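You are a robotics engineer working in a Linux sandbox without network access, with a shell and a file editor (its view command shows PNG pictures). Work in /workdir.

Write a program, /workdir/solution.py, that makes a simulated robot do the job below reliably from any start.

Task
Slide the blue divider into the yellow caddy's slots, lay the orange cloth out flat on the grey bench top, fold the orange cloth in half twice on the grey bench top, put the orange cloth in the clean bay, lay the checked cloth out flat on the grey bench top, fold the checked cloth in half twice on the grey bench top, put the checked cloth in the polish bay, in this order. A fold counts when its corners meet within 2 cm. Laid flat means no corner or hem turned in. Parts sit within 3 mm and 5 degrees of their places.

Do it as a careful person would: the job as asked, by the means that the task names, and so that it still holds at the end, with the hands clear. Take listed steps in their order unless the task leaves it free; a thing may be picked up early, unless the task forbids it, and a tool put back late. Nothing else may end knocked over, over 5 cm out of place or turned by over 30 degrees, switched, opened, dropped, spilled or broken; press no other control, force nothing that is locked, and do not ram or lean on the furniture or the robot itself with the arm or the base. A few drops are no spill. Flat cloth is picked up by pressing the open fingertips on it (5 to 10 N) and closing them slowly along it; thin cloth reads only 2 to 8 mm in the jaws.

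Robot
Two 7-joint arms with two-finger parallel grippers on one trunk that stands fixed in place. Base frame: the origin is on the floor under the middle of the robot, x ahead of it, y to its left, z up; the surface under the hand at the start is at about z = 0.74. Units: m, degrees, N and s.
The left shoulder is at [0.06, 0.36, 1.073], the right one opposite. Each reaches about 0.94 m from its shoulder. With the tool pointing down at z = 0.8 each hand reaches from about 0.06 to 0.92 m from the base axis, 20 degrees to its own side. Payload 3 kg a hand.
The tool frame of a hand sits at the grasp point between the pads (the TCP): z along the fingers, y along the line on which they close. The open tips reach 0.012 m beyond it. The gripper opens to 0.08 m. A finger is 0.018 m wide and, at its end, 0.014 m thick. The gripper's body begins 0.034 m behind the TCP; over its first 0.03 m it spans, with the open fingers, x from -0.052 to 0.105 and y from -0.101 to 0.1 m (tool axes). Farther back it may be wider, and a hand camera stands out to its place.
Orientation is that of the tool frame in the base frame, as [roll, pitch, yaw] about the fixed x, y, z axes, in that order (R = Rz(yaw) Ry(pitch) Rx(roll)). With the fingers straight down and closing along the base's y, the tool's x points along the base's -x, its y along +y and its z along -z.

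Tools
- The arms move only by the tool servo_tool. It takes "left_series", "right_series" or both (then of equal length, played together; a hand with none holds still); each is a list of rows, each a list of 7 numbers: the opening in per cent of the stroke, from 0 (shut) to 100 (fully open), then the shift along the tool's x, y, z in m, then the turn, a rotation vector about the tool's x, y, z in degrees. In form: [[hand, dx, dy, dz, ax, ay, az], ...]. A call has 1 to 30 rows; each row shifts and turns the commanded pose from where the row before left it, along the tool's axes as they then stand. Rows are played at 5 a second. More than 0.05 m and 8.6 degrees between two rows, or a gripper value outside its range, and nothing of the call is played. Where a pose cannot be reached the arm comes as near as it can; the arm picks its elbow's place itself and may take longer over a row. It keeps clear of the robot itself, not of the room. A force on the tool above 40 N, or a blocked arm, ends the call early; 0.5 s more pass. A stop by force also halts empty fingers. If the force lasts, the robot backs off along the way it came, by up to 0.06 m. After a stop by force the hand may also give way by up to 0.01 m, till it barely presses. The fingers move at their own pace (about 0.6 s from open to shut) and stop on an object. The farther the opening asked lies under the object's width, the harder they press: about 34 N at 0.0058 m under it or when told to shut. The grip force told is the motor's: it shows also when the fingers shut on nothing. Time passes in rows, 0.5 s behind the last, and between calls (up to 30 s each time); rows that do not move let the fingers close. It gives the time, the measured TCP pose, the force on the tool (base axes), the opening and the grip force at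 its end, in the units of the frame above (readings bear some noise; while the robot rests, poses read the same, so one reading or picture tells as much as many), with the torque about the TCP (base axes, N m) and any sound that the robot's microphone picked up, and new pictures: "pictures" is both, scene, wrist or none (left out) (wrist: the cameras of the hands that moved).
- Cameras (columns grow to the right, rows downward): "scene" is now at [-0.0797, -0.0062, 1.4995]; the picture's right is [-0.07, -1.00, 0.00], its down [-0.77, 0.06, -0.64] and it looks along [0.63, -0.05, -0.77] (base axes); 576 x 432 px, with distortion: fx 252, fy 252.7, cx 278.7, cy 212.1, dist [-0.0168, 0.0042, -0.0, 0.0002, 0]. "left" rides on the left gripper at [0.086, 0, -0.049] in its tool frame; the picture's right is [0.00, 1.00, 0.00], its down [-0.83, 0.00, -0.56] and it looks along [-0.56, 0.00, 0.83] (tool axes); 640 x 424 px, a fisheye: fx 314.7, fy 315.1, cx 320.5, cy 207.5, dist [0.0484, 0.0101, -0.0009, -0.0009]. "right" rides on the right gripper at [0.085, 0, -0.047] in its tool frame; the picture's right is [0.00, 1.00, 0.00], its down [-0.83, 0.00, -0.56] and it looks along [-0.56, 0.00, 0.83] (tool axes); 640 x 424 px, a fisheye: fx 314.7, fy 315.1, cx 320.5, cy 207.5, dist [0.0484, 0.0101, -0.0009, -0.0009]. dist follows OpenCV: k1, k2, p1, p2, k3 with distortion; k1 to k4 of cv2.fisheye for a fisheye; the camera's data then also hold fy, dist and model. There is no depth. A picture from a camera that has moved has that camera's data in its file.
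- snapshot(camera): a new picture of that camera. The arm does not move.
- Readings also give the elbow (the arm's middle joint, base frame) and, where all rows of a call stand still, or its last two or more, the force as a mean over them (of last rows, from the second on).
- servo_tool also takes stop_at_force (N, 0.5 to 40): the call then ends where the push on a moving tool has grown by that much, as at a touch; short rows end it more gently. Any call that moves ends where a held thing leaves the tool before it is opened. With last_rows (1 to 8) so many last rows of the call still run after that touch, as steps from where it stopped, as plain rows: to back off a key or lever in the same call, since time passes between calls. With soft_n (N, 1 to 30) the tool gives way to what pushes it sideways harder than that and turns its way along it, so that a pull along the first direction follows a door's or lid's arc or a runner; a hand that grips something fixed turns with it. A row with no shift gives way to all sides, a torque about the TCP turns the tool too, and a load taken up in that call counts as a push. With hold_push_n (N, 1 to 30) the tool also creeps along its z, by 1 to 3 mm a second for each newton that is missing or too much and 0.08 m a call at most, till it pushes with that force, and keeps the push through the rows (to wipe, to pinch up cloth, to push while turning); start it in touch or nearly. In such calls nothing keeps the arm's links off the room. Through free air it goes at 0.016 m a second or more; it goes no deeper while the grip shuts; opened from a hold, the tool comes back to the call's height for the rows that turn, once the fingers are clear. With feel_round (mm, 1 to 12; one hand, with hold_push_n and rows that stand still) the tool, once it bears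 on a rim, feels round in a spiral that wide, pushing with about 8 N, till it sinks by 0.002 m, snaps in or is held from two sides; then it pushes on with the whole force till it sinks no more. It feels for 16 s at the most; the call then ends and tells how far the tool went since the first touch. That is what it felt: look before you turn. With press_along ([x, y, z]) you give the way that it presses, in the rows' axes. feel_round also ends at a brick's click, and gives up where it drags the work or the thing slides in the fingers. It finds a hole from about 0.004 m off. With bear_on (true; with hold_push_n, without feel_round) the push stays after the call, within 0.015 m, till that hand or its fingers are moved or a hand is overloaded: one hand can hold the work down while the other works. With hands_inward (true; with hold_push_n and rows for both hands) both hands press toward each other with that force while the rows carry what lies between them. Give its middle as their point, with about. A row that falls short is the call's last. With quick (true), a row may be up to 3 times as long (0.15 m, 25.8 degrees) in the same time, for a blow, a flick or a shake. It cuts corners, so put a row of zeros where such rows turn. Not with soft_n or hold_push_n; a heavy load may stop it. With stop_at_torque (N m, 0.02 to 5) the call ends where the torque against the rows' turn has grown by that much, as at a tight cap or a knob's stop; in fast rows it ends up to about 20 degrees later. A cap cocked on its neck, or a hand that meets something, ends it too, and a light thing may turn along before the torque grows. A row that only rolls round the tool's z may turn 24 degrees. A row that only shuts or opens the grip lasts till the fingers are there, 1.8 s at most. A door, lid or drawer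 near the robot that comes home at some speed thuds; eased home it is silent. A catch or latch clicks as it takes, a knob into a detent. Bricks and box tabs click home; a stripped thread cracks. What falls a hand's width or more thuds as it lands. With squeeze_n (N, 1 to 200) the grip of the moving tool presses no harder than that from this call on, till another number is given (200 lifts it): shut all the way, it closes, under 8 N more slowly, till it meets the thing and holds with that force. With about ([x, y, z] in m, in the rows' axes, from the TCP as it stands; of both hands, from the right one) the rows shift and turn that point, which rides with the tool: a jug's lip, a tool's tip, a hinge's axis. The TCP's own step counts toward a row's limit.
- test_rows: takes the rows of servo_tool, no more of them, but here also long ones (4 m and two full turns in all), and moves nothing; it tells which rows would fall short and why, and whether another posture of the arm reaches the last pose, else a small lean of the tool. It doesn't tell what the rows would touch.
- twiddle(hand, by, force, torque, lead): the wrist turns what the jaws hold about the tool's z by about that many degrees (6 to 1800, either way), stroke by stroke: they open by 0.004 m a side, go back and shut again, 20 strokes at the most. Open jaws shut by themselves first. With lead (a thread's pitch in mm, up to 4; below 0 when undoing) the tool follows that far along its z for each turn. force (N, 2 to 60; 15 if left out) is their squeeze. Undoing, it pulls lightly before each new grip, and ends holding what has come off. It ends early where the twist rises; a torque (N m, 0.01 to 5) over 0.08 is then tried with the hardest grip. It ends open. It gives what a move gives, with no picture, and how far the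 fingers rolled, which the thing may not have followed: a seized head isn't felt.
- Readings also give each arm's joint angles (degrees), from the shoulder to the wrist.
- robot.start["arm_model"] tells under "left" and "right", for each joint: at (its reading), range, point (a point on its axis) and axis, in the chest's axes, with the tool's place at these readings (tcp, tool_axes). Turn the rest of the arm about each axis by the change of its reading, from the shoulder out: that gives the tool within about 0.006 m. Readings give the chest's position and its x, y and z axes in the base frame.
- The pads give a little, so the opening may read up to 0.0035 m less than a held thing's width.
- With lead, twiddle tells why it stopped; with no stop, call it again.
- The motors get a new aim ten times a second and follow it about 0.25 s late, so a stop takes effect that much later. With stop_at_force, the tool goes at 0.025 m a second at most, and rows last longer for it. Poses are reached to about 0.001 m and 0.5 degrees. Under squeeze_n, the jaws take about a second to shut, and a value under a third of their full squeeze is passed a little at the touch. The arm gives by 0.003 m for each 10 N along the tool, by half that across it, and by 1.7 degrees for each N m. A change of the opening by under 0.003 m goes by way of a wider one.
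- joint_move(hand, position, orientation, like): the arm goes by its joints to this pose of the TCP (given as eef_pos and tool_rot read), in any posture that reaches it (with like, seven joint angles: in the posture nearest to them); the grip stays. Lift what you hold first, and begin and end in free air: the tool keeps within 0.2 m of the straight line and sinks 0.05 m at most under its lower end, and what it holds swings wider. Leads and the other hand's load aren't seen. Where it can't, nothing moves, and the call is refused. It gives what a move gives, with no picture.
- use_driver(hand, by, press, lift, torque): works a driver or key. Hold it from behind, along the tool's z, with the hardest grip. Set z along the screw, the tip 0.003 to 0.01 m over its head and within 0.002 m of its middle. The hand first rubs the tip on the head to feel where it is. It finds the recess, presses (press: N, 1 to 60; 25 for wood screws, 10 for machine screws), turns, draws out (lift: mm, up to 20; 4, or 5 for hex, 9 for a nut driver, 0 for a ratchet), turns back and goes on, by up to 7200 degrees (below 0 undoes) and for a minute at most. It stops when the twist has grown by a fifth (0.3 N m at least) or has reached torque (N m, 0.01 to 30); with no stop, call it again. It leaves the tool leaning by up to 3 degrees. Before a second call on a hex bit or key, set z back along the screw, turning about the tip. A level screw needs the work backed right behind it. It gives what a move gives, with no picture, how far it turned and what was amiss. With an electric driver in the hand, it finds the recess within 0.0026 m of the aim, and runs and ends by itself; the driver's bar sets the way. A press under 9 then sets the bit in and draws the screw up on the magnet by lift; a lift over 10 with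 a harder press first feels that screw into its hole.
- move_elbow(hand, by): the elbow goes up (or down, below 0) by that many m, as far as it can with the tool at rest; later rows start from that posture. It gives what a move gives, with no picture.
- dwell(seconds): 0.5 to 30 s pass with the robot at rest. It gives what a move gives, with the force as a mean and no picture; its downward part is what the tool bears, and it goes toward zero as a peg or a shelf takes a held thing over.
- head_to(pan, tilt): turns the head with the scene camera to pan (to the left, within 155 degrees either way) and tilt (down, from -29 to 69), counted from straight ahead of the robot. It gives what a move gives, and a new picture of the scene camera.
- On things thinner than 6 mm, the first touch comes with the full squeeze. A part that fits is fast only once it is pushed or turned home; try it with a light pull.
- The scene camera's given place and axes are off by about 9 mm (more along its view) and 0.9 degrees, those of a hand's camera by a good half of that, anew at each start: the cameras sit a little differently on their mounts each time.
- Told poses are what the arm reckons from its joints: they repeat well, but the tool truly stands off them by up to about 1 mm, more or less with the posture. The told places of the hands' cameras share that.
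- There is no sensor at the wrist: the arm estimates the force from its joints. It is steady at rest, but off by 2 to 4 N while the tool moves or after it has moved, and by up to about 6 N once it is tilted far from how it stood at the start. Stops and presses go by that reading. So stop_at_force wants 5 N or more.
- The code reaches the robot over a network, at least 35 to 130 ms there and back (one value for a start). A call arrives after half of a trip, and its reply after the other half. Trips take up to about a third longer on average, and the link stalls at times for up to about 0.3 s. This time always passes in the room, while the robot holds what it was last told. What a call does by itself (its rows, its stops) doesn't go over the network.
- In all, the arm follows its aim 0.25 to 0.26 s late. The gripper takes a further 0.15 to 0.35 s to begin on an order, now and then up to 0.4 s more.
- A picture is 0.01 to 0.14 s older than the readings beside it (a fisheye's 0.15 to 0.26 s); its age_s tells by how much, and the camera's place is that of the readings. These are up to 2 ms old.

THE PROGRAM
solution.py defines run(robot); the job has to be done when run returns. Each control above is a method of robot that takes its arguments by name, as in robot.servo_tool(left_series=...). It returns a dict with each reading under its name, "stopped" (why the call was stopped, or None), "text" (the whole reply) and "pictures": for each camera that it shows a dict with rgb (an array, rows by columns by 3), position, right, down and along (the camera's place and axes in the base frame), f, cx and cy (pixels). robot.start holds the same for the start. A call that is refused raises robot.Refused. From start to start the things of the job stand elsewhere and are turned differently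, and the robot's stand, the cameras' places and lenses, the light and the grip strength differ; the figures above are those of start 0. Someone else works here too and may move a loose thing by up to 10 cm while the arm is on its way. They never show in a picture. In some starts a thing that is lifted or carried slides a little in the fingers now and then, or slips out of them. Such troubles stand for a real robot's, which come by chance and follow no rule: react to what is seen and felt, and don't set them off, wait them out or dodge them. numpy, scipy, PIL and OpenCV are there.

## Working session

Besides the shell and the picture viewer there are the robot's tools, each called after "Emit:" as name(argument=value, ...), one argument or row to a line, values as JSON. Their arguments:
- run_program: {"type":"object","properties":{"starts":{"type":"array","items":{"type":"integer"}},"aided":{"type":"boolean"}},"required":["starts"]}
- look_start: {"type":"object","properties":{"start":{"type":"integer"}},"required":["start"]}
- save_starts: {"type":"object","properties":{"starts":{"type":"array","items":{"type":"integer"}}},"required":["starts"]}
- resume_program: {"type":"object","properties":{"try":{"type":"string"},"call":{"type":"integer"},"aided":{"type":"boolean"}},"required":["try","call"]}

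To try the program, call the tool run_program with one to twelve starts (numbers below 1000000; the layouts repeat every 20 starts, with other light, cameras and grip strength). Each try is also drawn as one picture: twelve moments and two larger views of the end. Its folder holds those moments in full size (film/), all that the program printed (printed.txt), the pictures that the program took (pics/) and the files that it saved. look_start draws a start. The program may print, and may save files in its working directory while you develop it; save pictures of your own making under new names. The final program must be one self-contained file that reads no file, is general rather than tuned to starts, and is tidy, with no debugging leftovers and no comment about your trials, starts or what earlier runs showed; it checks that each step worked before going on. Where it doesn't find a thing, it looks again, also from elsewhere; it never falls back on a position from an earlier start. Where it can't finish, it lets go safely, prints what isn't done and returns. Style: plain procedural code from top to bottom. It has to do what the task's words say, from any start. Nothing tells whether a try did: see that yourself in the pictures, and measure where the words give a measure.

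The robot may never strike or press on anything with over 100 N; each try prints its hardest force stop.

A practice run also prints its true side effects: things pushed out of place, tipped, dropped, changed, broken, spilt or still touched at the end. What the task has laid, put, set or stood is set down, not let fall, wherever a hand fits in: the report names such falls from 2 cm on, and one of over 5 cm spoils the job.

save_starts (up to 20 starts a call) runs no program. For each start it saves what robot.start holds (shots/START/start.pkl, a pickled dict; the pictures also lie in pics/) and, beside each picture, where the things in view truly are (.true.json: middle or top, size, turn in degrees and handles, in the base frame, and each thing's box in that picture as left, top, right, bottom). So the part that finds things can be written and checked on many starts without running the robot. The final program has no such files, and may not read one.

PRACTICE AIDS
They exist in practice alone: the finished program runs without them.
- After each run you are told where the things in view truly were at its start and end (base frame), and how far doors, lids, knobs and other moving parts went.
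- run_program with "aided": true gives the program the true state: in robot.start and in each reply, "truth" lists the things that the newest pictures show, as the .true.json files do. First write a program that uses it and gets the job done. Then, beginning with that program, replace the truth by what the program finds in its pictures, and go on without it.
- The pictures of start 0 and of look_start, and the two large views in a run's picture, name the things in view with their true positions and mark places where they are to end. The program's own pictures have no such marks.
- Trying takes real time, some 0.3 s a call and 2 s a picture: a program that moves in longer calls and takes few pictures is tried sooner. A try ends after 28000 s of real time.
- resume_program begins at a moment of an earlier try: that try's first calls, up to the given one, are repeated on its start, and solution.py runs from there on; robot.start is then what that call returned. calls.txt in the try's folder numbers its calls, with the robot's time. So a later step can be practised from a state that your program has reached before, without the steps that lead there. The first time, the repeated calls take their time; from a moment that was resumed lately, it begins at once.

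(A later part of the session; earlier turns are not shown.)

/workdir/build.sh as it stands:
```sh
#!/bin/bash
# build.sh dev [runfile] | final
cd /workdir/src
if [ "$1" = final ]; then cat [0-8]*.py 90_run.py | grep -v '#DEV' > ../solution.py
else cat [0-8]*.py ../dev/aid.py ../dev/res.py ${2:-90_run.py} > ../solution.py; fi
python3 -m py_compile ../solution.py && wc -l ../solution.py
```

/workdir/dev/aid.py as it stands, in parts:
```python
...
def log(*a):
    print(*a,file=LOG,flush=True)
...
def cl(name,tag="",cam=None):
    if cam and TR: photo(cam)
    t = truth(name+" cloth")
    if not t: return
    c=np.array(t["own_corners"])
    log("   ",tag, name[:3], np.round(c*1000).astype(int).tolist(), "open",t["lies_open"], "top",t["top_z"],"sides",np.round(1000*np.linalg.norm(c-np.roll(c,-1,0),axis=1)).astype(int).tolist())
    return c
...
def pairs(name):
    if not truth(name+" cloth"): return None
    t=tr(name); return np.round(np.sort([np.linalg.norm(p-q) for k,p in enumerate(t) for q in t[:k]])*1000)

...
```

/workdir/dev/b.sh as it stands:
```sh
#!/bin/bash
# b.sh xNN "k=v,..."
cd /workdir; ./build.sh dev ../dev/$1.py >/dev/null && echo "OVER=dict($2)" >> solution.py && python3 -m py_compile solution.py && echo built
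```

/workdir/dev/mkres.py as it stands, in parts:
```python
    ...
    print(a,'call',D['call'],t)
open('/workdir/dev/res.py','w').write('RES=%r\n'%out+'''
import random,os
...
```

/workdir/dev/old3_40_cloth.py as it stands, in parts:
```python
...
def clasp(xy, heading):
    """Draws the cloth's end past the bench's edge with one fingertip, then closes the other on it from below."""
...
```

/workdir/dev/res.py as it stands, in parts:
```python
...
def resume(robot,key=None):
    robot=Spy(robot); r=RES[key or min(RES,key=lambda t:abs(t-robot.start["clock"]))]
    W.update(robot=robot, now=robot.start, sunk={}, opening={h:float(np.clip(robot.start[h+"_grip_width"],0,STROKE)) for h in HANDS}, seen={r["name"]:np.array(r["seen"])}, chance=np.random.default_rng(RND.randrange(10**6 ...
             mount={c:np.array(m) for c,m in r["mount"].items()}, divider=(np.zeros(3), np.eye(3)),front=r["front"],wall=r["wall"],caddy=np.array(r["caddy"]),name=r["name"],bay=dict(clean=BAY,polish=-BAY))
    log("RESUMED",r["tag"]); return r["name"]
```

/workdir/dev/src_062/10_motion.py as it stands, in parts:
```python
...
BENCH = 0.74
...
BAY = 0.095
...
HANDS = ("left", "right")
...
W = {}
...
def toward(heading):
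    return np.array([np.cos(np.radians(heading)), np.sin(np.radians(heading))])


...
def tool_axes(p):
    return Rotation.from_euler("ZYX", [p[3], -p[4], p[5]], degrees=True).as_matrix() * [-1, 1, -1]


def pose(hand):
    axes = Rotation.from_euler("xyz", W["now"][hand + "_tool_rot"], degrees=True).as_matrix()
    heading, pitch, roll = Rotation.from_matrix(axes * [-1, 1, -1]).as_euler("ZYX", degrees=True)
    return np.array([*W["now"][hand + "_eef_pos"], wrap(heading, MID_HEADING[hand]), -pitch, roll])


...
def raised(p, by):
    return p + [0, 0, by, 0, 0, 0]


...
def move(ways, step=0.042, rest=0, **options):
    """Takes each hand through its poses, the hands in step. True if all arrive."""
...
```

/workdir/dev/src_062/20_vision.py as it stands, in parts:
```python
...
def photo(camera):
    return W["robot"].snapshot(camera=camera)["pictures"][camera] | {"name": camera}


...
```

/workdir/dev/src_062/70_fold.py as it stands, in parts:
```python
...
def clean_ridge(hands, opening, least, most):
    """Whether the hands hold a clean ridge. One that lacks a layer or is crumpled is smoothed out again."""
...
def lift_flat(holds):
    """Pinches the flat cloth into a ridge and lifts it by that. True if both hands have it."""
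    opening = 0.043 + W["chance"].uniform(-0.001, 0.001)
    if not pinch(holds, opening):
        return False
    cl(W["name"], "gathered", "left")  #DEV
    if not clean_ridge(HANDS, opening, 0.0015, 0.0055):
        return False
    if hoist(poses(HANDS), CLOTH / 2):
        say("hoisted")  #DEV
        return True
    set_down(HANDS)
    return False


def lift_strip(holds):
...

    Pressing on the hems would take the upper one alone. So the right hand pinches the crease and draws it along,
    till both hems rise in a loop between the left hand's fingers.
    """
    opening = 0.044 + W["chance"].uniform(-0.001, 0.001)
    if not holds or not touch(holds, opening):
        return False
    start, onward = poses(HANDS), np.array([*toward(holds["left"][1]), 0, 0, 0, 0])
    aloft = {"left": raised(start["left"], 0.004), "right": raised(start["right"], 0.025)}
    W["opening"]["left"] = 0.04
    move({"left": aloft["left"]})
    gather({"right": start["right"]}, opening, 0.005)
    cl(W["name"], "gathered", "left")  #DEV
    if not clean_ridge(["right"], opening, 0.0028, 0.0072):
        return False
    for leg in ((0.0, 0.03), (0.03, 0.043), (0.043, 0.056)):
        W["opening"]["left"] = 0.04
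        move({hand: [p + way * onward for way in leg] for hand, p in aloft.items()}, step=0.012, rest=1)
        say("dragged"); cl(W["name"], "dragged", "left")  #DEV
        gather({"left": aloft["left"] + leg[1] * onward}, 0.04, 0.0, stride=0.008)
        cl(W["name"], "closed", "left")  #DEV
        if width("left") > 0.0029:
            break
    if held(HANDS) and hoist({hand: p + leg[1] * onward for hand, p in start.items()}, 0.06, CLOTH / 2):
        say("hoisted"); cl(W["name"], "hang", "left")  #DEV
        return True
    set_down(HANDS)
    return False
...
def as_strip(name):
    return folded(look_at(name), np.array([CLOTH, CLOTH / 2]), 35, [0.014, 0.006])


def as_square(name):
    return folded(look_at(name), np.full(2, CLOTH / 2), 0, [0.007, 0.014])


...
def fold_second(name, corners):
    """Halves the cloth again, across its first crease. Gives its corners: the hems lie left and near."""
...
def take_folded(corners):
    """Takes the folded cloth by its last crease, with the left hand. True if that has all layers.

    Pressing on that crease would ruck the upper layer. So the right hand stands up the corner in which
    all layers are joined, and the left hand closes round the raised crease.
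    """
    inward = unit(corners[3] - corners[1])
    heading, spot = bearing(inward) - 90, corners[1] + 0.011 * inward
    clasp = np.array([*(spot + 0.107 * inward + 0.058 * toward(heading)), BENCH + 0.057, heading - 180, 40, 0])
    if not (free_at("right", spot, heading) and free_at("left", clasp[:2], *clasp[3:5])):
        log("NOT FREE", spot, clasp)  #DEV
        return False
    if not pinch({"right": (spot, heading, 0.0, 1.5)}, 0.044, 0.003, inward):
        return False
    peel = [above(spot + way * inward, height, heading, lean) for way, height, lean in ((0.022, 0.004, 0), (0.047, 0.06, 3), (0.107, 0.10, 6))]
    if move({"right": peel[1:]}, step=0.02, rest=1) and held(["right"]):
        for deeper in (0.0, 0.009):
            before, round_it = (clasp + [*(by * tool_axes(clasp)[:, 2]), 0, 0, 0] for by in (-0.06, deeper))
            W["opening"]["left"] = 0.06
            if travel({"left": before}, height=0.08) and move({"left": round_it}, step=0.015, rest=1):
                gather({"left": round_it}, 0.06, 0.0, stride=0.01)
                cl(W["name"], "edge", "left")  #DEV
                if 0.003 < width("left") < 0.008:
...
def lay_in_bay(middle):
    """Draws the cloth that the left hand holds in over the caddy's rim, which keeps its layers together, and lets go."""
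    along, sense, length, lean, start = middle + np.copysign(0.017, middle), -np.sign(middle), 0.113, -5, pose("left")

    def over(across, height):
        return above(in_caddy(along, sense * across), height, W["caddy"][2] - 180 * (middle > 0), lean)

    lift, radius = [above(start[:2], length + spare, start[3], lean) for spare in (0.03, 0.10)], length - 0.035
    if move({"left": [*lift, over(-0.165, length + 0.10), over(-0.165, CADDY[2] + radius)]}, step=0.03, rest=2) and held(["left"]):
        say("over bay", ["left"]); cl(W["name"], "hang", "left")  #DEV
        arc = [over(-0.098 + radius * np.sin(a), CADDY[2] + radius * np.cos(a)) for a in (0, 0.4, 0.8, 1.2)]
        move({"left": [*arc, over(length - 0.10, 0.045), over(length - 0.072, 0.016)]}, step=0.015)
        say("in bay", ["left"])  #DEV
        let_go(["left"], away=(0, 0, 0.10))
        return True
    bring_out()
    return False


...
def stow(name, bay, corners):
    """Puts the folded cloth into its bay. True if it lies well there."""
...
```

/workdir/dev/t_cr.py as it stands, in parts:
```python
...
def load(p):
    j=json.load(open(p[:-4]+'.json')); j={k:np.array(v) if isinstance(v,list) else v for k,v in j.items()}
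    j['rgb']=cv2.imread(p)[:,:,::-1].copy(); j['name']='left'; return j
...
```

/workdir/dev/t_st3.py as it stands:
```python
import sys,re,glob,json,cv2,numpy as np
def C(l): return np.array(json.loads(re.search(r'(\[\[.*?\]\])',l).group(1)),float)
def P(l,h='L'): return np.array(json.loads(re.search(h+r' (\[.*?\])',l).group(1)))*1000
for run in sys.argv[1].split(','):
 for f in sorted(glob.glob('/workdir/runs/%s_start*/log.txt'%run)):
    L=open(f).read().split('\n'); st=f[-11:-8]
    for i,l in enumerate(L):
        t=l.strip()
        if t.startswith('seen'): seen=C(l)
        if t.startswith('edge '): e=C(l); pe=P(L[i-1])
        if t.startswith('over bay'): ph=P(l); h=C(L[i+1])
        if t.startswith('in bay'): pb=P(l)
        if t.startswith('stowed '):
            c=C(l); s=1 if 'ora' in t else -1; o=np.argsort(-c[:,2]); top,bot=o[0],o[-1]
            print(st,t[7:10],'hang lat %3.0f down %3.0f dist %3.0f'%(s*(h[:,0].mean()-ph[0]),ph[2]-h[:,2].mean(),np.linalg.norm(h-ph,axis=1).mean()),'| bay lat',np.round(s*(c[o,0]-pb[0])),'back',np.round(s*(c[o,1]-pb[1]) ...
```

```bash
cd /workdir; cp dev/res.py dev/res_old.py; python3 dev/mkres.py 62:131:10; python3 - <<'E'
import re
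s=open('/workdir/src/70_fold.py').read()
s=s.replace('''    W["opening"]["left"] = 0.04
    move({"left": aloft["left"]})''','''    W["opening"]["left"] = wide = OVER.get("wide", 0.065)
    move({"left": aloft["left"]})''')
s=s.replace('''        W["opening"]["left"] = 0.04
        move({hand: [p + way''','''        W["opening"]["left"] = wide
        move({hand: [p + way''')
s=s.replace('''leg[1] * onward}, 0.04, 0.0, stride=0.008)''','''leg[1] * onward}, wide, 0.0, stride=0.009)''')
s=s.replace('''raised(start["left"], 0.004), "right": raised(start["right"], 0.025)''','''raised(start["left"], OVER.get("hover", 0.004)), "right": raised(start["right"], OVER.get("lift", 0.025))''')
s=s.replace("0.107 * inward + 0.058 * toward(heading)), BENCH + 0.057, heading - 180, 40, 0]","0.107 * inward + 0.047 * toward(heading)), BENCH + 0.069, heading - 180, 45, 0]")
s=s.replace("(0.047, 0.06, 3), (0.107, 0.10, 6))","(0.047, 0.06, 6), (0.107, 0.10, 12))")
s=s.replace("middle + np.copysign(0.017, middle), -np.sign(middle), 0.113, -5,","middle + np.copysign(0.004, middle), -np.sign(middle), 0.113, 0,")
s=s.replace("[0.007, 0.014])","[0.0115, 0.014])").replace("clean_ridge(HANDS, opening, 0.0015, 0.0055)","clean_ridge(HANDS, opening, 0.0015, 0.0037)")
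open('/workdir/src/70_fold.py','w').write(s)
E
cat > dev/x34.py <<'E'
def run(robot):
    name=resume(robot); W["opening"].update(left=0.03,right=0.03)
    c=fold_second(name,as_strip(name))
    if c is not None and OVER.get("stow",1): log(stow(name,"clean",c))
E
dev/b.sh x34 "wide=0.065"
```

```text
62:131:10 call 153 324.9
built
```

Emit:
resume_program(
  try="062_start131",
  call=153,
  aided=true,
)

```text
start 131: the program ran to its end; ended at 412 s after 41 calls; force stops 0; side effects: none; picture: runs/063_start131/film.png
truly, at the start (base frame, m): blue divider middle [0.551, 0.437, 0.78], turned -94.0 degrees; orange cloth middle [0.512, -0.271, 0.758], its own corners [[0.489, -0.289, 0.741], [0.45, -0.206, 0.741], [0.538, -0.183, 0.741], [0.585, -0.351, 0.741]], 30% lying open; grey bench top top [0.745, 0.295, 0.74], turned 90.0 degrees; clean bay top [0.67, 0.25, 0.744], turned -180.0 degrees; checked cloth middle [0.738, -0.255, 0.757], its own corners [[0.794, -0.303, 0.744], [0.783, -0.192, 0.743], [0.73, -0.143, 0.744], [0.703, -0.316, 0.745]], 27% lying open; polish bay top [0.48, 0.25, 0.744], turned -180.0 degrees; yellow wiper caddy middle [0.575, 0.25, 0.767], turned -180.0 degrees; divider rest middle [0.551, 0.437, 0.751], turned -94.0 degrees
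truly, at the end (base frame, m): blue divider middle [0.574, 0.249, 0.778], turned 180.0 degrees; orange cloth middle [0.673, 0.244, 0.748], its own corners [[0.733, 0.314, 0.75], [0.74, 0.31, 0.749], [0.742, 0.304, 0.747], [0.727, 0.312, 0.752]], 27% lying open; grey bench top top [0.745, 0.295, 0.74], turned 90.0 degrees; clean bay top [0.67, 0.25, 0.744], turned -180.0 degrees; checked cloth middle [0.76, -0.439, 0.757], its own corners [[0.716, -0.479, 0.741], [0.822, -0.485, 0.742], [0.776, -0.404, 0.741], [0.72, -0.382, 0.741]], 23% lying open; polish bay top [0.48, 0.25, 0.744], turned -180.0 degrees; yellow wiper caddy middle [0.575, 0.25, 0.767], turned -180.0 degrees; divider rest middle [0.551, 0.437, 0.751], turned -94.0 degrees
```

```bash
cd /workdir; cut -c1-230 runs/063_start131/log.txt; python3 dev/t_f6.py 063; python3 dev/t_st3.py 063
```

```text
RESUMED 62:131:10
look01 #2 t=326(845) elb 0.25 [44, 6, -6, 102, -18, 88, -49]
    seen ora [[374, -164, 742], [602, -6, 741], [604, -5, 742], [380, -165, 743]] open 0.52 top 0.751 sides [277, 2, 275, 6]
FOLDED True blunt 6 stray 2 quad [136. 275. 134. 278.] PAIRS [  2.   6. 273. 275. 277. 280.]
touch #4 t=333(856) | L [0.5031, -0.1026, 0.7564] F[-0.3, 1.1, 3.8] w42.9 | R [0.5606, -0.1845, 0.7562] F[0.0, -0.4, 3.0] w42.8 elb 0.27 [23, 33, -5, 124, 34, 32, -137]
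pinch #6 t=338(877) | R [0.5622, -0.184, 0.756] F[-2.6, -0.1, 13.9] w3.2 elb 0.25 [16, 33, 1, 124, 27, 30, -132]
    gathered ora [[383, -174, 742], [607, -14, 741], [610, -16, 742], [389, -174, 743]] open 0.49 top 0.756 sides [275, 4, 272, 6]
dragged #8 t=340(887) | L [0.5193, -0.1269, 0.759] F[-2.0, 1.2, 1.1] w65.0 | R [0.5766, -0.2105, 0.7801] F[-1.5, 0.9, 0.2] w3.2 elb 0.24 [14, 31, 0, 123, 26, 34, -133]
    dragged ora [[405, -184, 742], [619, -44, 741], [622, -46, 742], [411, -184, 744]] open 0.46 top 0.78 sides [256, 4, 252, 6]
pinch #10 t=350(919) | L [0.5209, -0.1268, 0.7603] F[-1.6, -0.5, 4.1] w3.9 elb 0.24 [14, 30, 0, 123, 26, 34, -133]
    closed ora [[415, -168, 743], [595, -45, 741], [598, -47, 742], [420, -171, 744]] open 0.42 top 0.78 sides [218, 4, 217, 6]
hoisted #12 t=352(935) | L [0.52, -0.1272, 0.8936] F[0.2, 1.2, -0.8] w3.9 | R [0.5781, -0.2093, 0.8932] F[-1.6, 0.6, -0.6] w3.2 elb 0.22 [11, 17, 1, 123, 23, 49, -130]
    hang ora [[488, -125, 766], [511, -100, 770], [532, -105, 773], [487, -140, 772]] open 0.09 top 0.908 sides [34, 22, 57, 16]
out #14 t=355(959) | L [0.3102, -0.0051, 0.8074] F[-1.5, 1.1, -1.6] w3.9 | R [0.3096, -0.1044, 0.8085] F[-1.3, -0.1, 0.5] w3.2 elb 0.26 [24, 13, 11, 148, 39, 46, -93]
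laid #15 t=357(970) | L [0.5289, -0.0042, 0.7829] F[-3.9, -0.1, -4.0] w3.9 | R [0.5297, -0.1042, 0.7819] F[-1.6, -0.8, 0.2] w3.2 elb 0.27 [20, 39, 2, 107, 25, 64, -90]
look02 #19 t=363(981) elb 0.28 [45, 11, 2, 94, -17, 92, -42]
    seen ora [[418, 28, 745], [425, 31, 743], [430, 29, 741], [422, 23, 749]] open 0.26 top 0.755 sides [8, 6, 13, 8]
FOLDED True blunt 5 stray 3 quad [136. 134. 137. 143.] PAIRS [ 6.  8.  8. 10. 13. 13.]
touch #23 t=372(994) | R [0.5346, -0.1102, 0.7549] F[-1.9, 1.6, 5.9] w43.9 elb 0.32 [38, 33, -8, 127, 18, 22, -26]
pinch #24 t=375(1009) | R [0.523, -0.0942, 0.7553] F[2.1, -3.9, 9.7] w2.7 elb 0.32 [40, 33, -8, 128, 17, 20, -23]
pinch #28 t=386(1043) | L [0.5016, 0.0023, 0.8092] F[-2.9, 0.9, -0.9] w3.7 elb 0.30 [52, 16, -11, 140, 13, 13, -11]
    edge ora [[418, 28, 746], [424, 30, 743], [430, 28, 741], [419, 25, 747]] open 0.12 top 0.85 sides [7, 7, 13, 3]
over bay #33 t=398(1091) | L [0.6741, 0.4155, 0.8842] F[0.2, 0.8, 1.0] w3.6 elb 0.22 [37, 9, -32, 127, 7, 45, -80]
    hang ora [[724, 435, 756], [735, 422, 761], [730, 398, 764], [716, 439, 761]] open 0.07 top 0.901 sides [18, 25, 43, 10]
in bay #35 t=403(1119) | L [0.6739, 0.2115, 0.7691] F[-0.1, 2.4, 2.9] w3.9 elb 0.22 [37, 9, -32, 127, 7, 45, -80]
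   straighten right [37.2, 9.3, -32.1, 127.4, 6.9, 44.8, -79.5]
    stowed ora [[733, 314, 750], [740, 310, 749], [742, 304, 747], [727, 312, 752]] open 0.27 top 0.759 sides [8, 7, 18, 7]
STOWED [143. 142.] out [72. 78.] area 1.02 PAIRS [ 7.  7.  8. 13. 14. 18.]
True
131 ora hang lat  52 down 124 dist 136 | bay lat [53. 59. 66. 68.] back [100. 102.  98.  92.] | skew before  -6 hang -14 after -15 hang dz  -3 edge dist 105
```

```bash
cd /workdir; ls runs/063_start131/pics | grep png | tr '\n' ' '; sed -n '154,200p' runs/063_start131/calls.txt | tr '\n' ';' | cut -c1-1200; C=3 W=520 python3 dev/mont.py 63:131 1-200
```

```text
187_right.png 190_right.png 195_left.png 197_left.png 200_left.png 202_left.png 208_right.png 210_left.png 219_left.png 225_left.png 233_left.png 154 326.5 s servo_tool;155 326.6 s snapshot;156 331.4 s servo_tool;157 332.9 s servo_tool;158 334.2 s servo_tool;159 338.3 s servo_tool;160 338.3 s snapshot;161 340.3 s servo_tool;162 340.3 s snapshot;163 349.7 s servo_tool;164 349.8 s snapshot;165 351.8 s servo_tool;166 351.8 s snapshot;167 354.8 s servo_tool;168 357.3 s servo_tool;169 358.5 s servo_tool;170 359.6 s servo_tool;171 362.8 s servo_tool;172 362.9 s snapshot;173 366.2 s servo_tool;174 366.2 s snapshot;175 369.9 s servo_tool;176 371.5 s servo_tool;177 375.2 s servo_tool;178 377.6 s servo_tool;179 381.6 s servo_tool;180 383.1 s servo_tool;181 386.3 s servo_tool;182 386.3 s snapshot;183 387.5 s servo_tool;184 388.6 s servo_tool;185 391.2 s servo_tool;186 397.7 s servo_tool;187 397.8 s snapshot;188 402.6 s servo_tool;189 403.7 s servo_tool;190 405.0 s servo_tool;191 406.4 s servo_tool;192 408.0 s joint_move;193 412.2 s servo_tool;194 412.2 s snapshot;
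5
```

View /workdir/view/m.png

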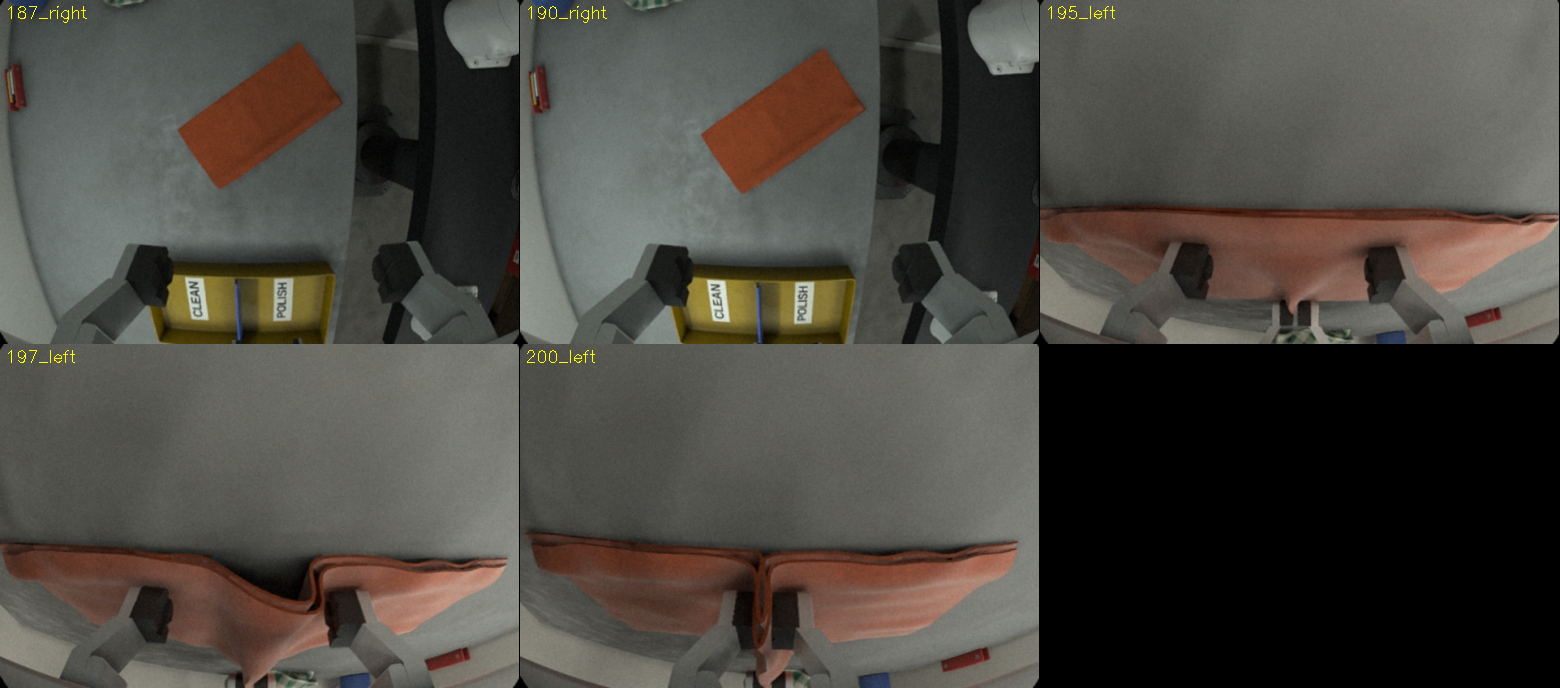

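```bash
cd /workdir; C=2 W=700 python3 dev/mont.py 63:131 208 219 225 233
```

```text
4
```

View /workdir/view/m.png

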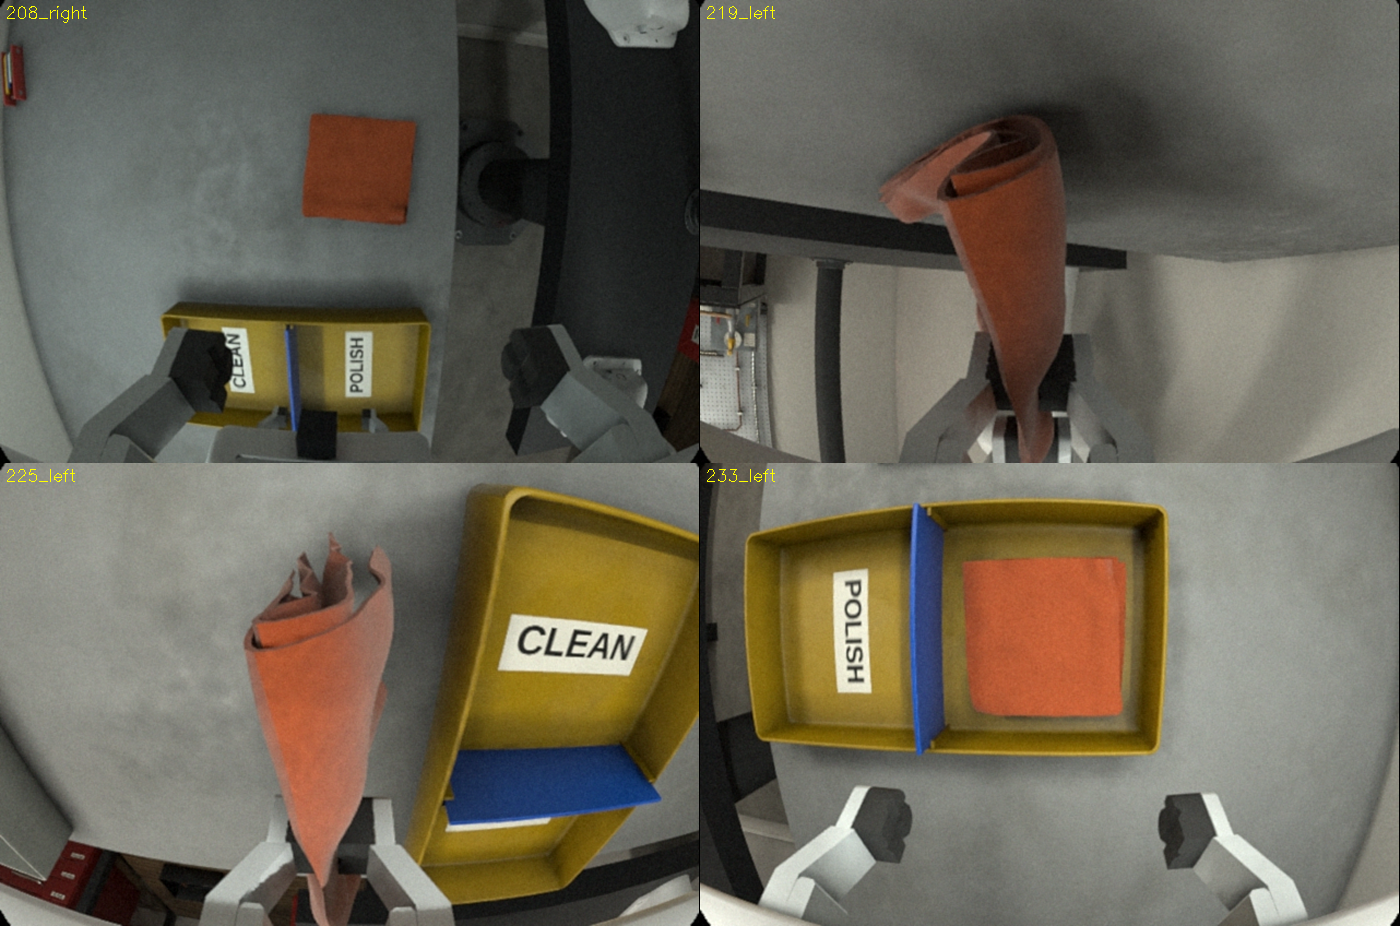

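```bash
cd /workdir
python3 - <<'E'
s=open('/workdir/src/70_fold.py').read()
s=s.replace("heading - 180, 45, 0])\n","heading - 180, 45, 0])\n    clasp += [*(OVER.get(\"across\", 0) * inward), 0, OVER.get(\"twist\", 0), 0, OVER.get(\"roll\", 0)]; clasp[:3] += OVER.get(\"bite\", 0) * tool_axes(clasp)[:, 2]  #DEV\n")
s=s.replace("0.113, 0, pose(\"left\")\n","0.113, 0, pose(\"left\")\n    sense *= OVER.get(\"flip\", 1); length -= OVER.get(\"bite\", 0); lean = OVER.get(\"lean\", lean)  #DEV\n")
open('/workdir/src/70_fold.py','w').write(s)
E
python3 - <<'E'
import re
s=open('/workdir/dev/res.py').read()
s=s.replace("log(\"RESUMED\",r[\"tag\"])","log(\"RESUMED\",r[\"tag\"],OVER)")
open('/workdir/dev/res.py','w').write(s)
E
cat > dev/x35.py <<'E'
def run(robot):
    name=resume(robot); W["opening"].update(left=0.03,right=0.03); W["seen"][name]=np.array([0.49,-0.055])
    c=as_square(name)
    if take_folded(c):
        lay_in_bay(BAY); photo("left"); cl(name,"stowed"); log("STOWED PAIRS",pairs(name))
E
dev/b.sh x35 "bite=-0.008"
```

```text
built
```

Emit:
resume_program(
  try="063_start131",
  call=172,
  aided=true,
)

```text
start 131: the program ran to its end; ended at 407 s after 19 calls; force stops 0; side effects: none; picture: runs/064_start131/film.png
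truly, at the start (base frame, m): blue divider middle [0.551, 0.437, 0.78], turned -94.0 degrees; orange cloth middle [0.512, -0.271, 0.758], its own corners [[0.489, -0.289, 0.741], [0.45, -0.206, 0.741], [0.538, -0.183, 0.741], [0.585, -0.351, 0.741]], 30% lying open; grey bench top top [0.745, 0.295, 0.74], turned 90.0 degrees; clean bay top [0.67, 0.25, 0.744], turned -180.0 degrees; checked cloth middle [0.738, -0.255, 0.757], its own corners [[0.794, -0.303, 0.744], [0.783, -0.192, 0.743], [0.73, -0.143, 0.744], [0.703, -0.316, 0.745]], 27% lying open; polish bay top [0.48, 0.25, 0.744], turned -180.0 degrees; yellow wiper caddy middle [0.575, 0.25, 0.767], turned -180.0 degrees; divider rest middle [0.551, 0.437, 0.751], turned -94.0 degrees
truly, at the end (base frame, m): blue divider middle [0.574, 0.249, 0.778], turned 180.0 degrees; orange cloth middle [0.675, 0.242, 0.748], its own corners [[0.738, 0.312, 0.75], [0.744, 0.305, 0.748], [0.745, 0.296, 0.746], [0.732, 0.309, 0.753]], 27% lying open; grey bench top top [0.745, 0.295, 0.74], turned 90.0 degrees; clean bay top [0.67, 0.25, 0.744], turned -180.0 degrees; checked cloth middle [0.76, -0.439, 0.757], its own corners [[0.716, -0.479, 0.741], [0.822, -0.485, 0.742], [0.776, -0.404, 0.741], [0.72, -0.382, 0.741]], 23% lying open; polish bay top [0.48, 0.25, 0.744], turned -180.0 degrees; yellow wiper caddy middle [0.575, 0.25, 0.767], turned -180.0 degrees; divider rest middle [0.551, 0.437, 0.751], turned -94.0 degrees
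```

```bash
cd /workdir; cut -c1-200 runs/064_start131/log.txt; python3 dev/t_st3.py 064
```

```text
RESUMED 62:131:10 {'bite': -0.008}
look01 #2 t=364(142) elb 0.28 [45, 12, 2, 94, -17, 93, -42]
    seen ora [[418, 28, 745], [425, 31, 743], [430, 29, 741], [422, 23, 749]] open 0.26 top 0.755 sides [8, 6, 13, 8]
FOLDED True blunt 5 stray 3 quad [134. 137. 138. 142.] PAIRS [ 6.  8.  8. 10. 13. 13.]
touch #4 t=370(150) | R [0.5372, -0.1087, 0.755] F[-3.1, 0.3, 6.1] w43.9 elb 0.30 [32, 33, -4, 126, 10, 21, -21]
pinch #5 t=374(163) | R [0.5258, -0.0936, 0.7553] F[3.6, -4.3, 12.4] w2.9 elb 0.31 [34, 33, -4, 128, 10, 20, -18]
pinch #9 t=387(204) | L [0.5074, 0.0066, 0.8147] F[-2.6, 0.6, -1.5] w3.6 elb 0.29 [46, 16, -5, 140, 7, 13, -6]
    edge ora [[420, 33, 746], [426, 35, 743], [432, 32, 741], [421, 29, 747]] open 0.12 top 0.847 sides [7, 7, 13, 4]
over bay #14 t=398(253) | L [0.6739, 0.4159, 0.8923] F[-0.5, -0.1, -0.3] w3.4 elb 0.21 [29, 9, -24, 127, 5, 45, -78]
    hang ora [[736, 425, 759], [742, 404, 764], [734, 391, 768], [730, 432, 765]] open 0.07 top 0.902 sides [22, 16, 41, 11]
in bay #16 t=403(274) | L [0.6738, 0.2029, 0.7704] F[-2.4, 3.2, 5.9] w3.6 elb 0.21 [29, 9, -24, 127, 5, 45, -78]
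    stowed ora [[738, 312, 750], [744, 305, 748], [745, 296, 746], [732, 309, 753]] open 0.27 top 0.76 sides [9, 9, 20, 7]
STOWED PAIRS [ 7.  9.  9. 14. 18. 20.]
131 ora hang lat  62 down 128 dist 143 | bay lat [58. 64. 70. 71.] back [106. 109. 102.  93.] | skew before  -6 hang  -4 after -13 hang dz  -3 edge dist 112
```

```bash
cd /workdir; dev/b.sh x35 "flip=-1"
```

```text
built
```

Emit:
resume_program(
  try="063_start131",
  call=172,
  aided=true,
)

```text
start 131: the program ran to its end; ended at 404 s after 19 calls; force stops 0; side effects: none; picture: runs/065_start131/film.png
truly, at the start (base frame, m): blue divider middle [0.551, 0.437, 0.78], turned -94.0 degrees; orange cloth middle [0.512, -0.271, 0.758], its own corners [[0.489, -0.289, 0.741], [0.45, -0.206, 0.741], [0.538, -0.183, 0.741], [0.585, -0.351, 0.741]], 30% lying open; grey bench top top [0.745, 0.295, 0.74], turned 90.0 degrees; clean bay top [0.67, 0.25, 0.744], turned -180.0 degrees; checked cloth middle [0.738, -0.255, 0.757], its own corners [[0.794, -0.303, 0.744], [0.783, -0.192, 0.743], [0.73, -0.143, 0.744], [0.703, -0.316, 0.745]], 27% lying open; polish bay top [0.48, 0.25, 0.744], turned -180.0 degrees; yellow wiper caddy middle [0.575, 0.25, 0.767], turned -180.0 degrees; divider rest middle [0.551, 0.437, 0.751], turned -94.0 degrees
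truly, at the end (base frame, m): blue divider middle [0.574, 0.249, 0.778], turned 180.0 degrees; orange cloth middle [0.672, 0.255, 0.748], its own corners [[0.732, 0.185, 0.746], [0.736, 0.187, 0.747], [0.735, 0.191, 0.749], [0.731, 0.188, 0.745]], 27% lying open; grey bench top top [0.745, 0.295, 0.74], turned 90.0 degrees; clean bay top [0.67, 0.25, 0.744], turned -180.0 degrees; checked cloth middle [0.76, -0.439, 0.757], its own corners [[0.716, -0.479, 0.741], [0.822, -0.485, 0.742], [0.776, -0.404, 0.741], [0.72, -0.382, 0.741]], 23% lying open; polish bay top [0.48, 0.25, 0.744], turned -180.0 degrees; yellow wiper caddy middle [0.575, 0.25, 0.767], turned -180.0 degrees; divider rest middle [0.551, 0.437, 0.751], turned -94.0 degrees
```

```bash
cd /workdir; tail -7 runs/065_start131/log.txt | cut -c1-200
```

```text
pinch #9 t=386(74) | L [0.5012, 0.0039, 0.8096] F[-2.5, 0.5, -1.8] w3.6 elb 0.29 [46, 16, -5, 140, 6, 13, -5]
    edge ora [[416, 30, 746], [422, 31, 743], [428, 29, 741], [417, 26, 747]] open 0.12 top 0.848 sides [7, 7, 13, 4]
over bay #14 t=396(118) | L [0.6742, 0.087, 0.8839] F[0.0, 0.5, 0.3] w3.4 elb 0.21 [30, 9, -25, 128, 5, 44, -78]
    hang ora [[727, 108, 755], [736, 91, 759], [729, 70, 762], [720, 110, 759]] open 0.07 top 0.898 sides [20, 22, 41, 8]
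in bay #16 t=400(140) | L [0.6758, 0.2905, 0.7706] F[-0.5, -1.2, 3.6] w3.7 elb 0.21 [30, 9, -25, 128, 5, 44, -78]
    stowed ora [[732, 185, 746], [736, 187, 747], [735, 191, 749], [731, 188, 745]] open 0.27 top 0.757 sides [5, 5, 6, 3]
STOWED PAIRS [3. 5. 5. 5. 6. 7.]
```

```bash
cd /workdir; python3 dev/t_pr.py 035,045,062 | cut -c1-110; cat > dev/t_fit.py <<'E'
import sys,glob,pickle,numpy as np,cv2,collections
from scipy.optimize import minimize
G={}; exec(''.join(l for f in sorted(glob.glob('/workdir/src/[0-8]*.py')) for l in open(f) if '#DEV' not in l),G); W=G['W']
wrap,bearing,toward,depth_in=G['wrap'],G['bearing'],G['toward'],G['depth_in']
rows=[r for r in pickle.load(open('/workdir/dev/rounds.pkl','rb')) if r['kind'] in 'PD' and r['share']<0.75]
def ang(o,k): return np.abs(wrap(bearing((np.roll(o,k,0)-o).T)-bearing((np.roll(o,-k,0)-o).T),0))
D=[]
for r in rows:
    p=pickle.load(open(r['d']+'/top%s.pkl'%r['n'],'rb')); o=p['outline']; r['o']=o; r['W']={k:p['W'][k] for k in('front','wall','caddy')}
    A={k:ang(o,k) for k in (2,3,4,6,9,12)}; hull=cv2.convexHull(o.astype(np.float32))[:,0]; dh=depth_in(hull,o)
    a=A[4]; idx=np.flatnonzero((a<=np.min([np.roll(a,k) for k in range(-4,5)],0))&(a<150))
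    turn=np.array([np.cross(o[i]-o[i-4],o[(i+4)%len(o)]-o[i]) for i in idx])*np.sign(cv2.contourArea(o.astype(np.float32),True)); idx=idx[turn>0]
    trail={'P':np.array([-1.,0]),'D':np.array([0,-1.])}.get(r['prev']); c=G['centre_of'](o); T=[]
    for i in idx:
        d=np.linalg.norm(r['c'][:,:2]-o[i],axis=1)
        T.append(dict(p=o[i],k=d.argmin() if d.min()<0.018 else -1,dh=dh[i],**{'a%d'%k:A[k][i] for k in A},back=((o-o[i])@trail).max() if trail is not None else None,fore=((o[i]-o)@trail).max() if trail is not None else None,rad=np.linalg.norm(o[i]-c)))
    r['T']=T
pickle.dump(rows,open('/workdir/dev/tips.pkl','wb'))
T=[dict(t,share=r['share'],prev=r['prev']) for r in rows for t in r['T']]; y=np.array([t['k']>=0 for t in T]); print(len(rows),len(T),y.mean(),'visible',y.sum()/len(rows))
def tab(f,edges,sel=lambda t:True):
    v=np.array([f(t) if sel(t) else np.nan for t in T]); print('  '.join('%g:%d/%d'%(a,y[(v>=a)&(v<b)].sum(),((v>=a)&(v<b)).sum()) for a,b in zip(edges,edges[1:])))
for k in (2,3,4,6,9,12): print('a',k,end=' '); tab(lambda t:t['a%d'%k],[0,50,65,75,85,95,105,115,125,135,150,181])
print('dh',end=' '); tab(lambda t:t['dh']*1000,[-5,1,3,8,15,50])
print('rad',end=' '); tab(lambda t:t['rad']*1000,[0,50,70,90,110,130,150,170,300])
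for pv in 'PD':
    print(pv,'back',end=' '); tab(lambda t:t['back']*1000,[-1,10,30,50,80,110,150,200,400],lambda t:t['prev']==pv and t['back'] is not None)
    print(pv,'fore',end=' '); tab(lambda t:t['fore']*1000,[-1,10,30,50,80,110,150,200,400],lambda t:t['prev']==pv and t['back'] is not None)
E
python3 dev/t_fit.py 2>&1 | grep -v Warn
```

```text
('<.33', 'adjacent') 12 mean 0.72 >.72: 0.67 [28, 29, 61, 69, 75, 78, 78, 82, 83, 90, 92, 96]
('<.33', 'diagonal') 6 mean 0.38 >.72: 0.00 [29, 35, 36, 36, 43, 50]
('<.33', 'none') 21 mean 0.33 >.72: 0.00 [19, 21, 24, 24, 27, 28, 29, 29, 30, 31, 31, 32, 33, 33, 34, 37, 38, 
('<.33', 'one') 69 mean 0.48 >.72: 0.14 [15, 16, 18, 20, 20, 23, 23, 25, 26, 27, 28, 28, 28, 28, 29, 29, 29, 2
('<.5', 'adjacent') 24 mean 0.66 >.72: 0.46 [16, 36, 37, 40, 42, 44, 45, 46, 52, 55, 69, 71, 72, 76, 79, 84, 8
('<.5', 'diagonal') 3 mean 0.36 >.72: 0.00 [34, 36, 38]
('<.5', 'none') 9 mean 0.51 >.72: 0.00 [35, 43, 47, 50, 51, 51, 53, 61, 71]
('<.5', 'one') 35 mean 0.47 >.72: 0.06 [17, 21, 28, 29, 31, 31, 32, 32, 34, 35, 37, 41, 43, 45, 45, 45, 45, 46
('<.75', 'adjacent') 43 mean 0.84 >.72: 0.86 [48, 49, 52, 54, 57, 70, 75, 77, 77, 81, 82, 82, 82, 82, 83, 85, 
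('<.75', 'diagonal') 1 mean 0.88 >.72: 1.00 [88]
('<.75', 'none') 9 mean 0.58 >.72: 0.00 [49, 52, 53, 58, 59, 60, 62, 64, 68]
('<.75', 'one') 38 mean 0.67 >.72: 0.29 [16, 50, 51, 53, 53, 54, 57, 59, 60, 60, 62, 63, 63, 64, 64, 65, 67, 6
('big', 'adjacent') 3 mean 0.92 >.72: 1.00 [89, 92, 95]
('big', 'one') 1 mean 0.89 >.72: 1.00 [89]
D -> [17, 19, 19, 20, 21, 21, 21, 21, 23, 23, 25, 26, 26, 27, 29, 29, 29, 29, 29, 30, 33, 33, 33, 35, 36, 39, 
  turn=np.array([np.cross(o[i]-o[i-4],o[(i+4)%len(o)]-o[i]) for i in idx])*np.sign(cv2.contourArea(o.astype(np.float32),True)); idx=idx[turn>0]
306 1691 0.42696629213483145 visible 2.3594771241830066
a 2 0:0/0  50:0/3  65:3/4  75:10/12  85:16/22  95:32/55  105:101/171  115:240/379  125:199/379  135:97/393  150:24/273
a 3 0:0/2  50:8/12  65:13/15  75:15/21  85:27/48  95:92/159  105:289/459  115:189/327  125:52/237  135:34/339  150:3/72
a 4 0:6/8  50:13/18  65:15/21  75:18/30  85:40/80  95:195/319  105:301/465  115:79/235  125:27/200  135:28/315  150:0/0
a 6 0:9/11  50:23/30  65:20/27  75:17/44  85:76/137  95:305/463  105:139/252  115:65/238  125:26/153  135:26/236  150:16/100
a 9 0:19/22  50:36/45  65:13/27  75:21/53  85:99/186  95:278/424  105:89/232  115:75/207  125:28/141  135:37/209  150:27/145
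a 12 0:20/21  50:41/57  65:19/38  75:21/59  85:131/253  95:263/402  105:59/168  115:34/174  125:62/193  135:46/228  150:26/98
dh -5:712/1645  1:5/23  3:3/16  8:2/6  15:0/1
rad 0:1/4  50:25/90  70:105/384  90:155/340  110:66/182  130:133/290  150:171/316  170:66/85
P back -1:154/208  10:47/65  30:23/46  50:41/80  80:27/53  110:56/145  150:45/174  200:63/194
P fore -1:65/234  10:47/140  30:27/79  50:32/75  80:38/67  110:49/98  150:82/124  200:116/148
D back -1:26/42  10:2/13  30:4/14  50:2/18  80:1/13  110:7/18  150:3/24  200:9/50
D fore -1:8/40  10:1/13  30:5/16  50:2/16  80:3/13  110:2/17  150:11/20  200:22/57
```

```bash
cd /workdir; cat > dev/t_fit2.py <<'E'
import sys,glob,pickle,numpy as np,cv2,collections,warnings
warnings.simplefilter('ignore')
from scipy.optimize import minimize
G={}; exec(''.join(l for f in sorted(glob.glob('/workdir/src/[0-8]*.py')) for l in open(f) if '#DEV' not in l),G); W=G['W']
wrap,bearing,toward=G['wrap'],G['bearing'],G['toward']
rows=pickle.load(open('/workdir/dev/tips.pkl','rb'))
def tipf(t,r):
    P=r['prev']=='P'; Dd=r['prev']=='D'; b=t['back'] if t['back'] is not None else 1
    return dict(sharp=np.clip((128-t['a4'])/20,0,1),sharp3=np.clip((130-t['a3'])/15,0,1),acute=np.clip((75-t['a9'])/20,0,1),right=np.exp(-((t['a12']-98)/10)**2),
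      trail=(P or Dd)*np.clip(1-b/0.10,0,1),trail2=(P or Dd)*np.clip(1-b/0.03,0,1),rad=min(t['rad'],0.18)/0.1,head=Dd*np.clip(1-(t['fore'] or 0)/0.04,0,1),headP=P*np.clip(1-(t['fore'] or 0)/0.04,0,1))
S=[]
for r in rows:
    W.update(r['W']); o=r['o']; L=[]
    for i,a in enumerate(r['T']):
        for b in r['T'][:i]:
            gap=np.linalg.norm(a['p']-b['p'])
            if gap<0.11 or gap>0.31 or max(a['dh'],b['dh'])>0.008: continue
            fa,fb=tipf(a,r),tipf(b,r); f={k:fa[k]+fb[k] for k in fa}
            be=(o-a['p'])@toward(bearing(b['p']-a['p'])+90); ia,ib=[np.linalg.norm(o-x['p'],axis=1).argmin() for x in (a,b)]
            path=min((ia-ib)%len(o),(ib-ia)%len(o))*0.004
            f.update(gap=min(gap,.274)/0.1,over=max(0,gap-0.279)/0.02,beside=min(be.max(),-be.min())/0.05,deep=max(be.max(),-be.min())/0.1,path=abs(path-0.27)/0.05,hem=np.exp(-((gap-0.268)/0.012)**2),pathn=np.exp(-((path-0.272)/0.015)**2))
            h=wrap(bearing(b['p']-a['p']),-110,180)
            L.append(dict(f=f,y=a['k']>=0 and b['k']>=0 and (a['k']-b['k'])%2==1,n=(a['k']>=0)+(b['k']>=0),feas=G['pair_holds'](a['p']+0.015*G['unit'](b['p']-a['p']),b['p']-0.015*G['unit'](b['p']-a['p'])) is not None,h=h))
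    if L: S.append((r,L))
def fit(keys,S):
    X=np.array([[p['f'][k] for k in keys]+[1] for r,L in S for p in L],float); y=np.array([p['y'] for r,L in S for p in L],float)
    res=minimize(lambda w:np.logaddexp(0,X@w).sum()-y@(X@w)+0.5*(w[:-1]**2).sum(),np.zeros(X.shape[1]),jac=lambda w:X.T@(1/(1+np.exp(-X@w))-y)+np.r_[w[:-1],0]); return res.x,res.fun
def sc(w,keys,p): return np.dot(w[:-1],[p['f'][k] for k in keys])+w[-1]
def ev(keys,show=False):
    w,l=fit(keys,S); C=collections.Counter()
    for r,L in S:
        g='first' if r['n']=='03' else r['prev'] if r['prev']=='D' else '<.4' if r['share']<.4 else '>.4'
        b=max(L,key=lambda p:sc(w,keys,p)); F=[p for p in L if p['feas']]
        C[g,'n']+=1; C[g,'any']+=any(p['y'] for p in L); C[g,'top']+=b['y']; C[g,'anyF']+=any(p['y'] for p in F); C[g,'topF']+=bool(F) and max(F,key=lambda p:sc(w,keys,p))['y']; C[g,'old']+=r.get('cls')=='adjacent'
    print('loss %.0f'%l,'top',sum(C[k] for k in C if k[1]=='top'),'topF',sum(C[k] for k in C if k[1]=='topF'),dict(zip(keys+['c'],np.round(w,1).tolist())))
    if show:
        for g in ('first','D','<.4','>.4'): print('  ',g,{k:int(C[g,k]) for k in ('n','any','top','anyF','topF','old')})
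    return w
if __name__=='__main__':
    K=list(S[0][1][0]['f']); ev(K,True)
    sel=[]
    for _ in range(7):
        k=min((k for k in K if k not in sel),key=lambda k:fit(sel+[k],S)[1]); sel.append(k); ev(sel,len(sel) in(4,6))
E
python3 dev/t_fit2.py
```

```text
loss 610 top 111 topF 105 {'sharp': 0.9, 'sharp3': 0.8, 'acute': 0.9, 'right': 0.1, 'trail': 0.6, 'trail2': -0.1, 'rad': -0.1, 'head': -2.7, 'headP': -1.2, 'gap': -0.1, 'over': -1.6, 'beside': -0.5, 'deep': 0.9, 'path': -1.0, 'hem': 0.7, 'pathn': -0.0, 'c': -4.2}
   first {'n': 34, 'any': 34, 'top': 2, 'anyF': 33, 'topF': 33, 'old': 3}
   D {'n': 34, 'any': 4, 'top': 2, 'anyF': 4, 'topF': 2, 'old': 5}
   <.4 {'n': 103, 'any': 44, 'top': 13, 'anyF': 33, 'topF': 19, 'old': 12}
   >.4 {'n': 135, 'any': 119, 'top': 94, 'anyF': 66, 'topF': 51, 'old': 59}
loss 791 top 71 topF 85 {'sharp': 2.0, 'c': -5.0}
loss 736 top 77 topF 89 {'sharp': 1.9, 'path': -0.8, 'c': -4.0}
loss 685 top 81 topF 99 {'sharp': 1.8, 'path': -1.0, 'deep': 1.2, 'c': -5.6}
loss 654 top 93 topF 100 {'sharp': 1.8, 'path': -1.1, 'deep': 1.5, 'headP': -1.2, 'c': -5.7}
   first {'n': 34, 'any': 34, 'top': 2, 'anyF': 33, 'topF': 33, 'old': 3}
   D {'n': 34, 'any': 4, 'top': 1, 'anyF': 4, 'topF': 1, 'old': 5}
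   <.4 {'n': 103, 'any': 44, 'top': 9, 'anyF': 33, 'topF': 18, 'old': 12}
   >.4 {'n': 135, 'any': 119, 'top': 81, 'anyF': 66, 'topF': 48, 'old': 59}
loss 641 top 95 topF 100 {'sharp': 1.8, 'path': -1.1, 'deep': 1.4, 'headP': -1.3, 'head': -2.3, 'c': -5.4}
loss 631 top 106 topF 101 {'sharp': 1.7, 'path': -1.1, 'deep': 1.0, 'headP': -1.3, 'head': -2.5, 'beside': -0.7, 'c': -4.0}
   first {'n': 34, 'any': 34, 'top': 3, 'anyF': 33, 'topF': 33, 'old': 3}
   D {'n': 34, 'any': 4, 'top': 2, 'anyF': 4, 'topF': 2, 'old': 5}
   <.4 {'n': 103, 'any': 44, 'top': 12, 'anyF': 33, 'topF': 18, 'old': 12}
   >.4 {'n': 135, 'any': 119, 'top': 89, 'anyF': 66, 'topF': 48, 'old': 59}
loss 624 top 106 topF 101 {'sharp': 1.7, 'path': -1.1, 'deep': 0.8, 'headP': -1.2, 'head': -2.6, 'beside': -0.7, 'trail': 0.5, 'c': -4.1}
```

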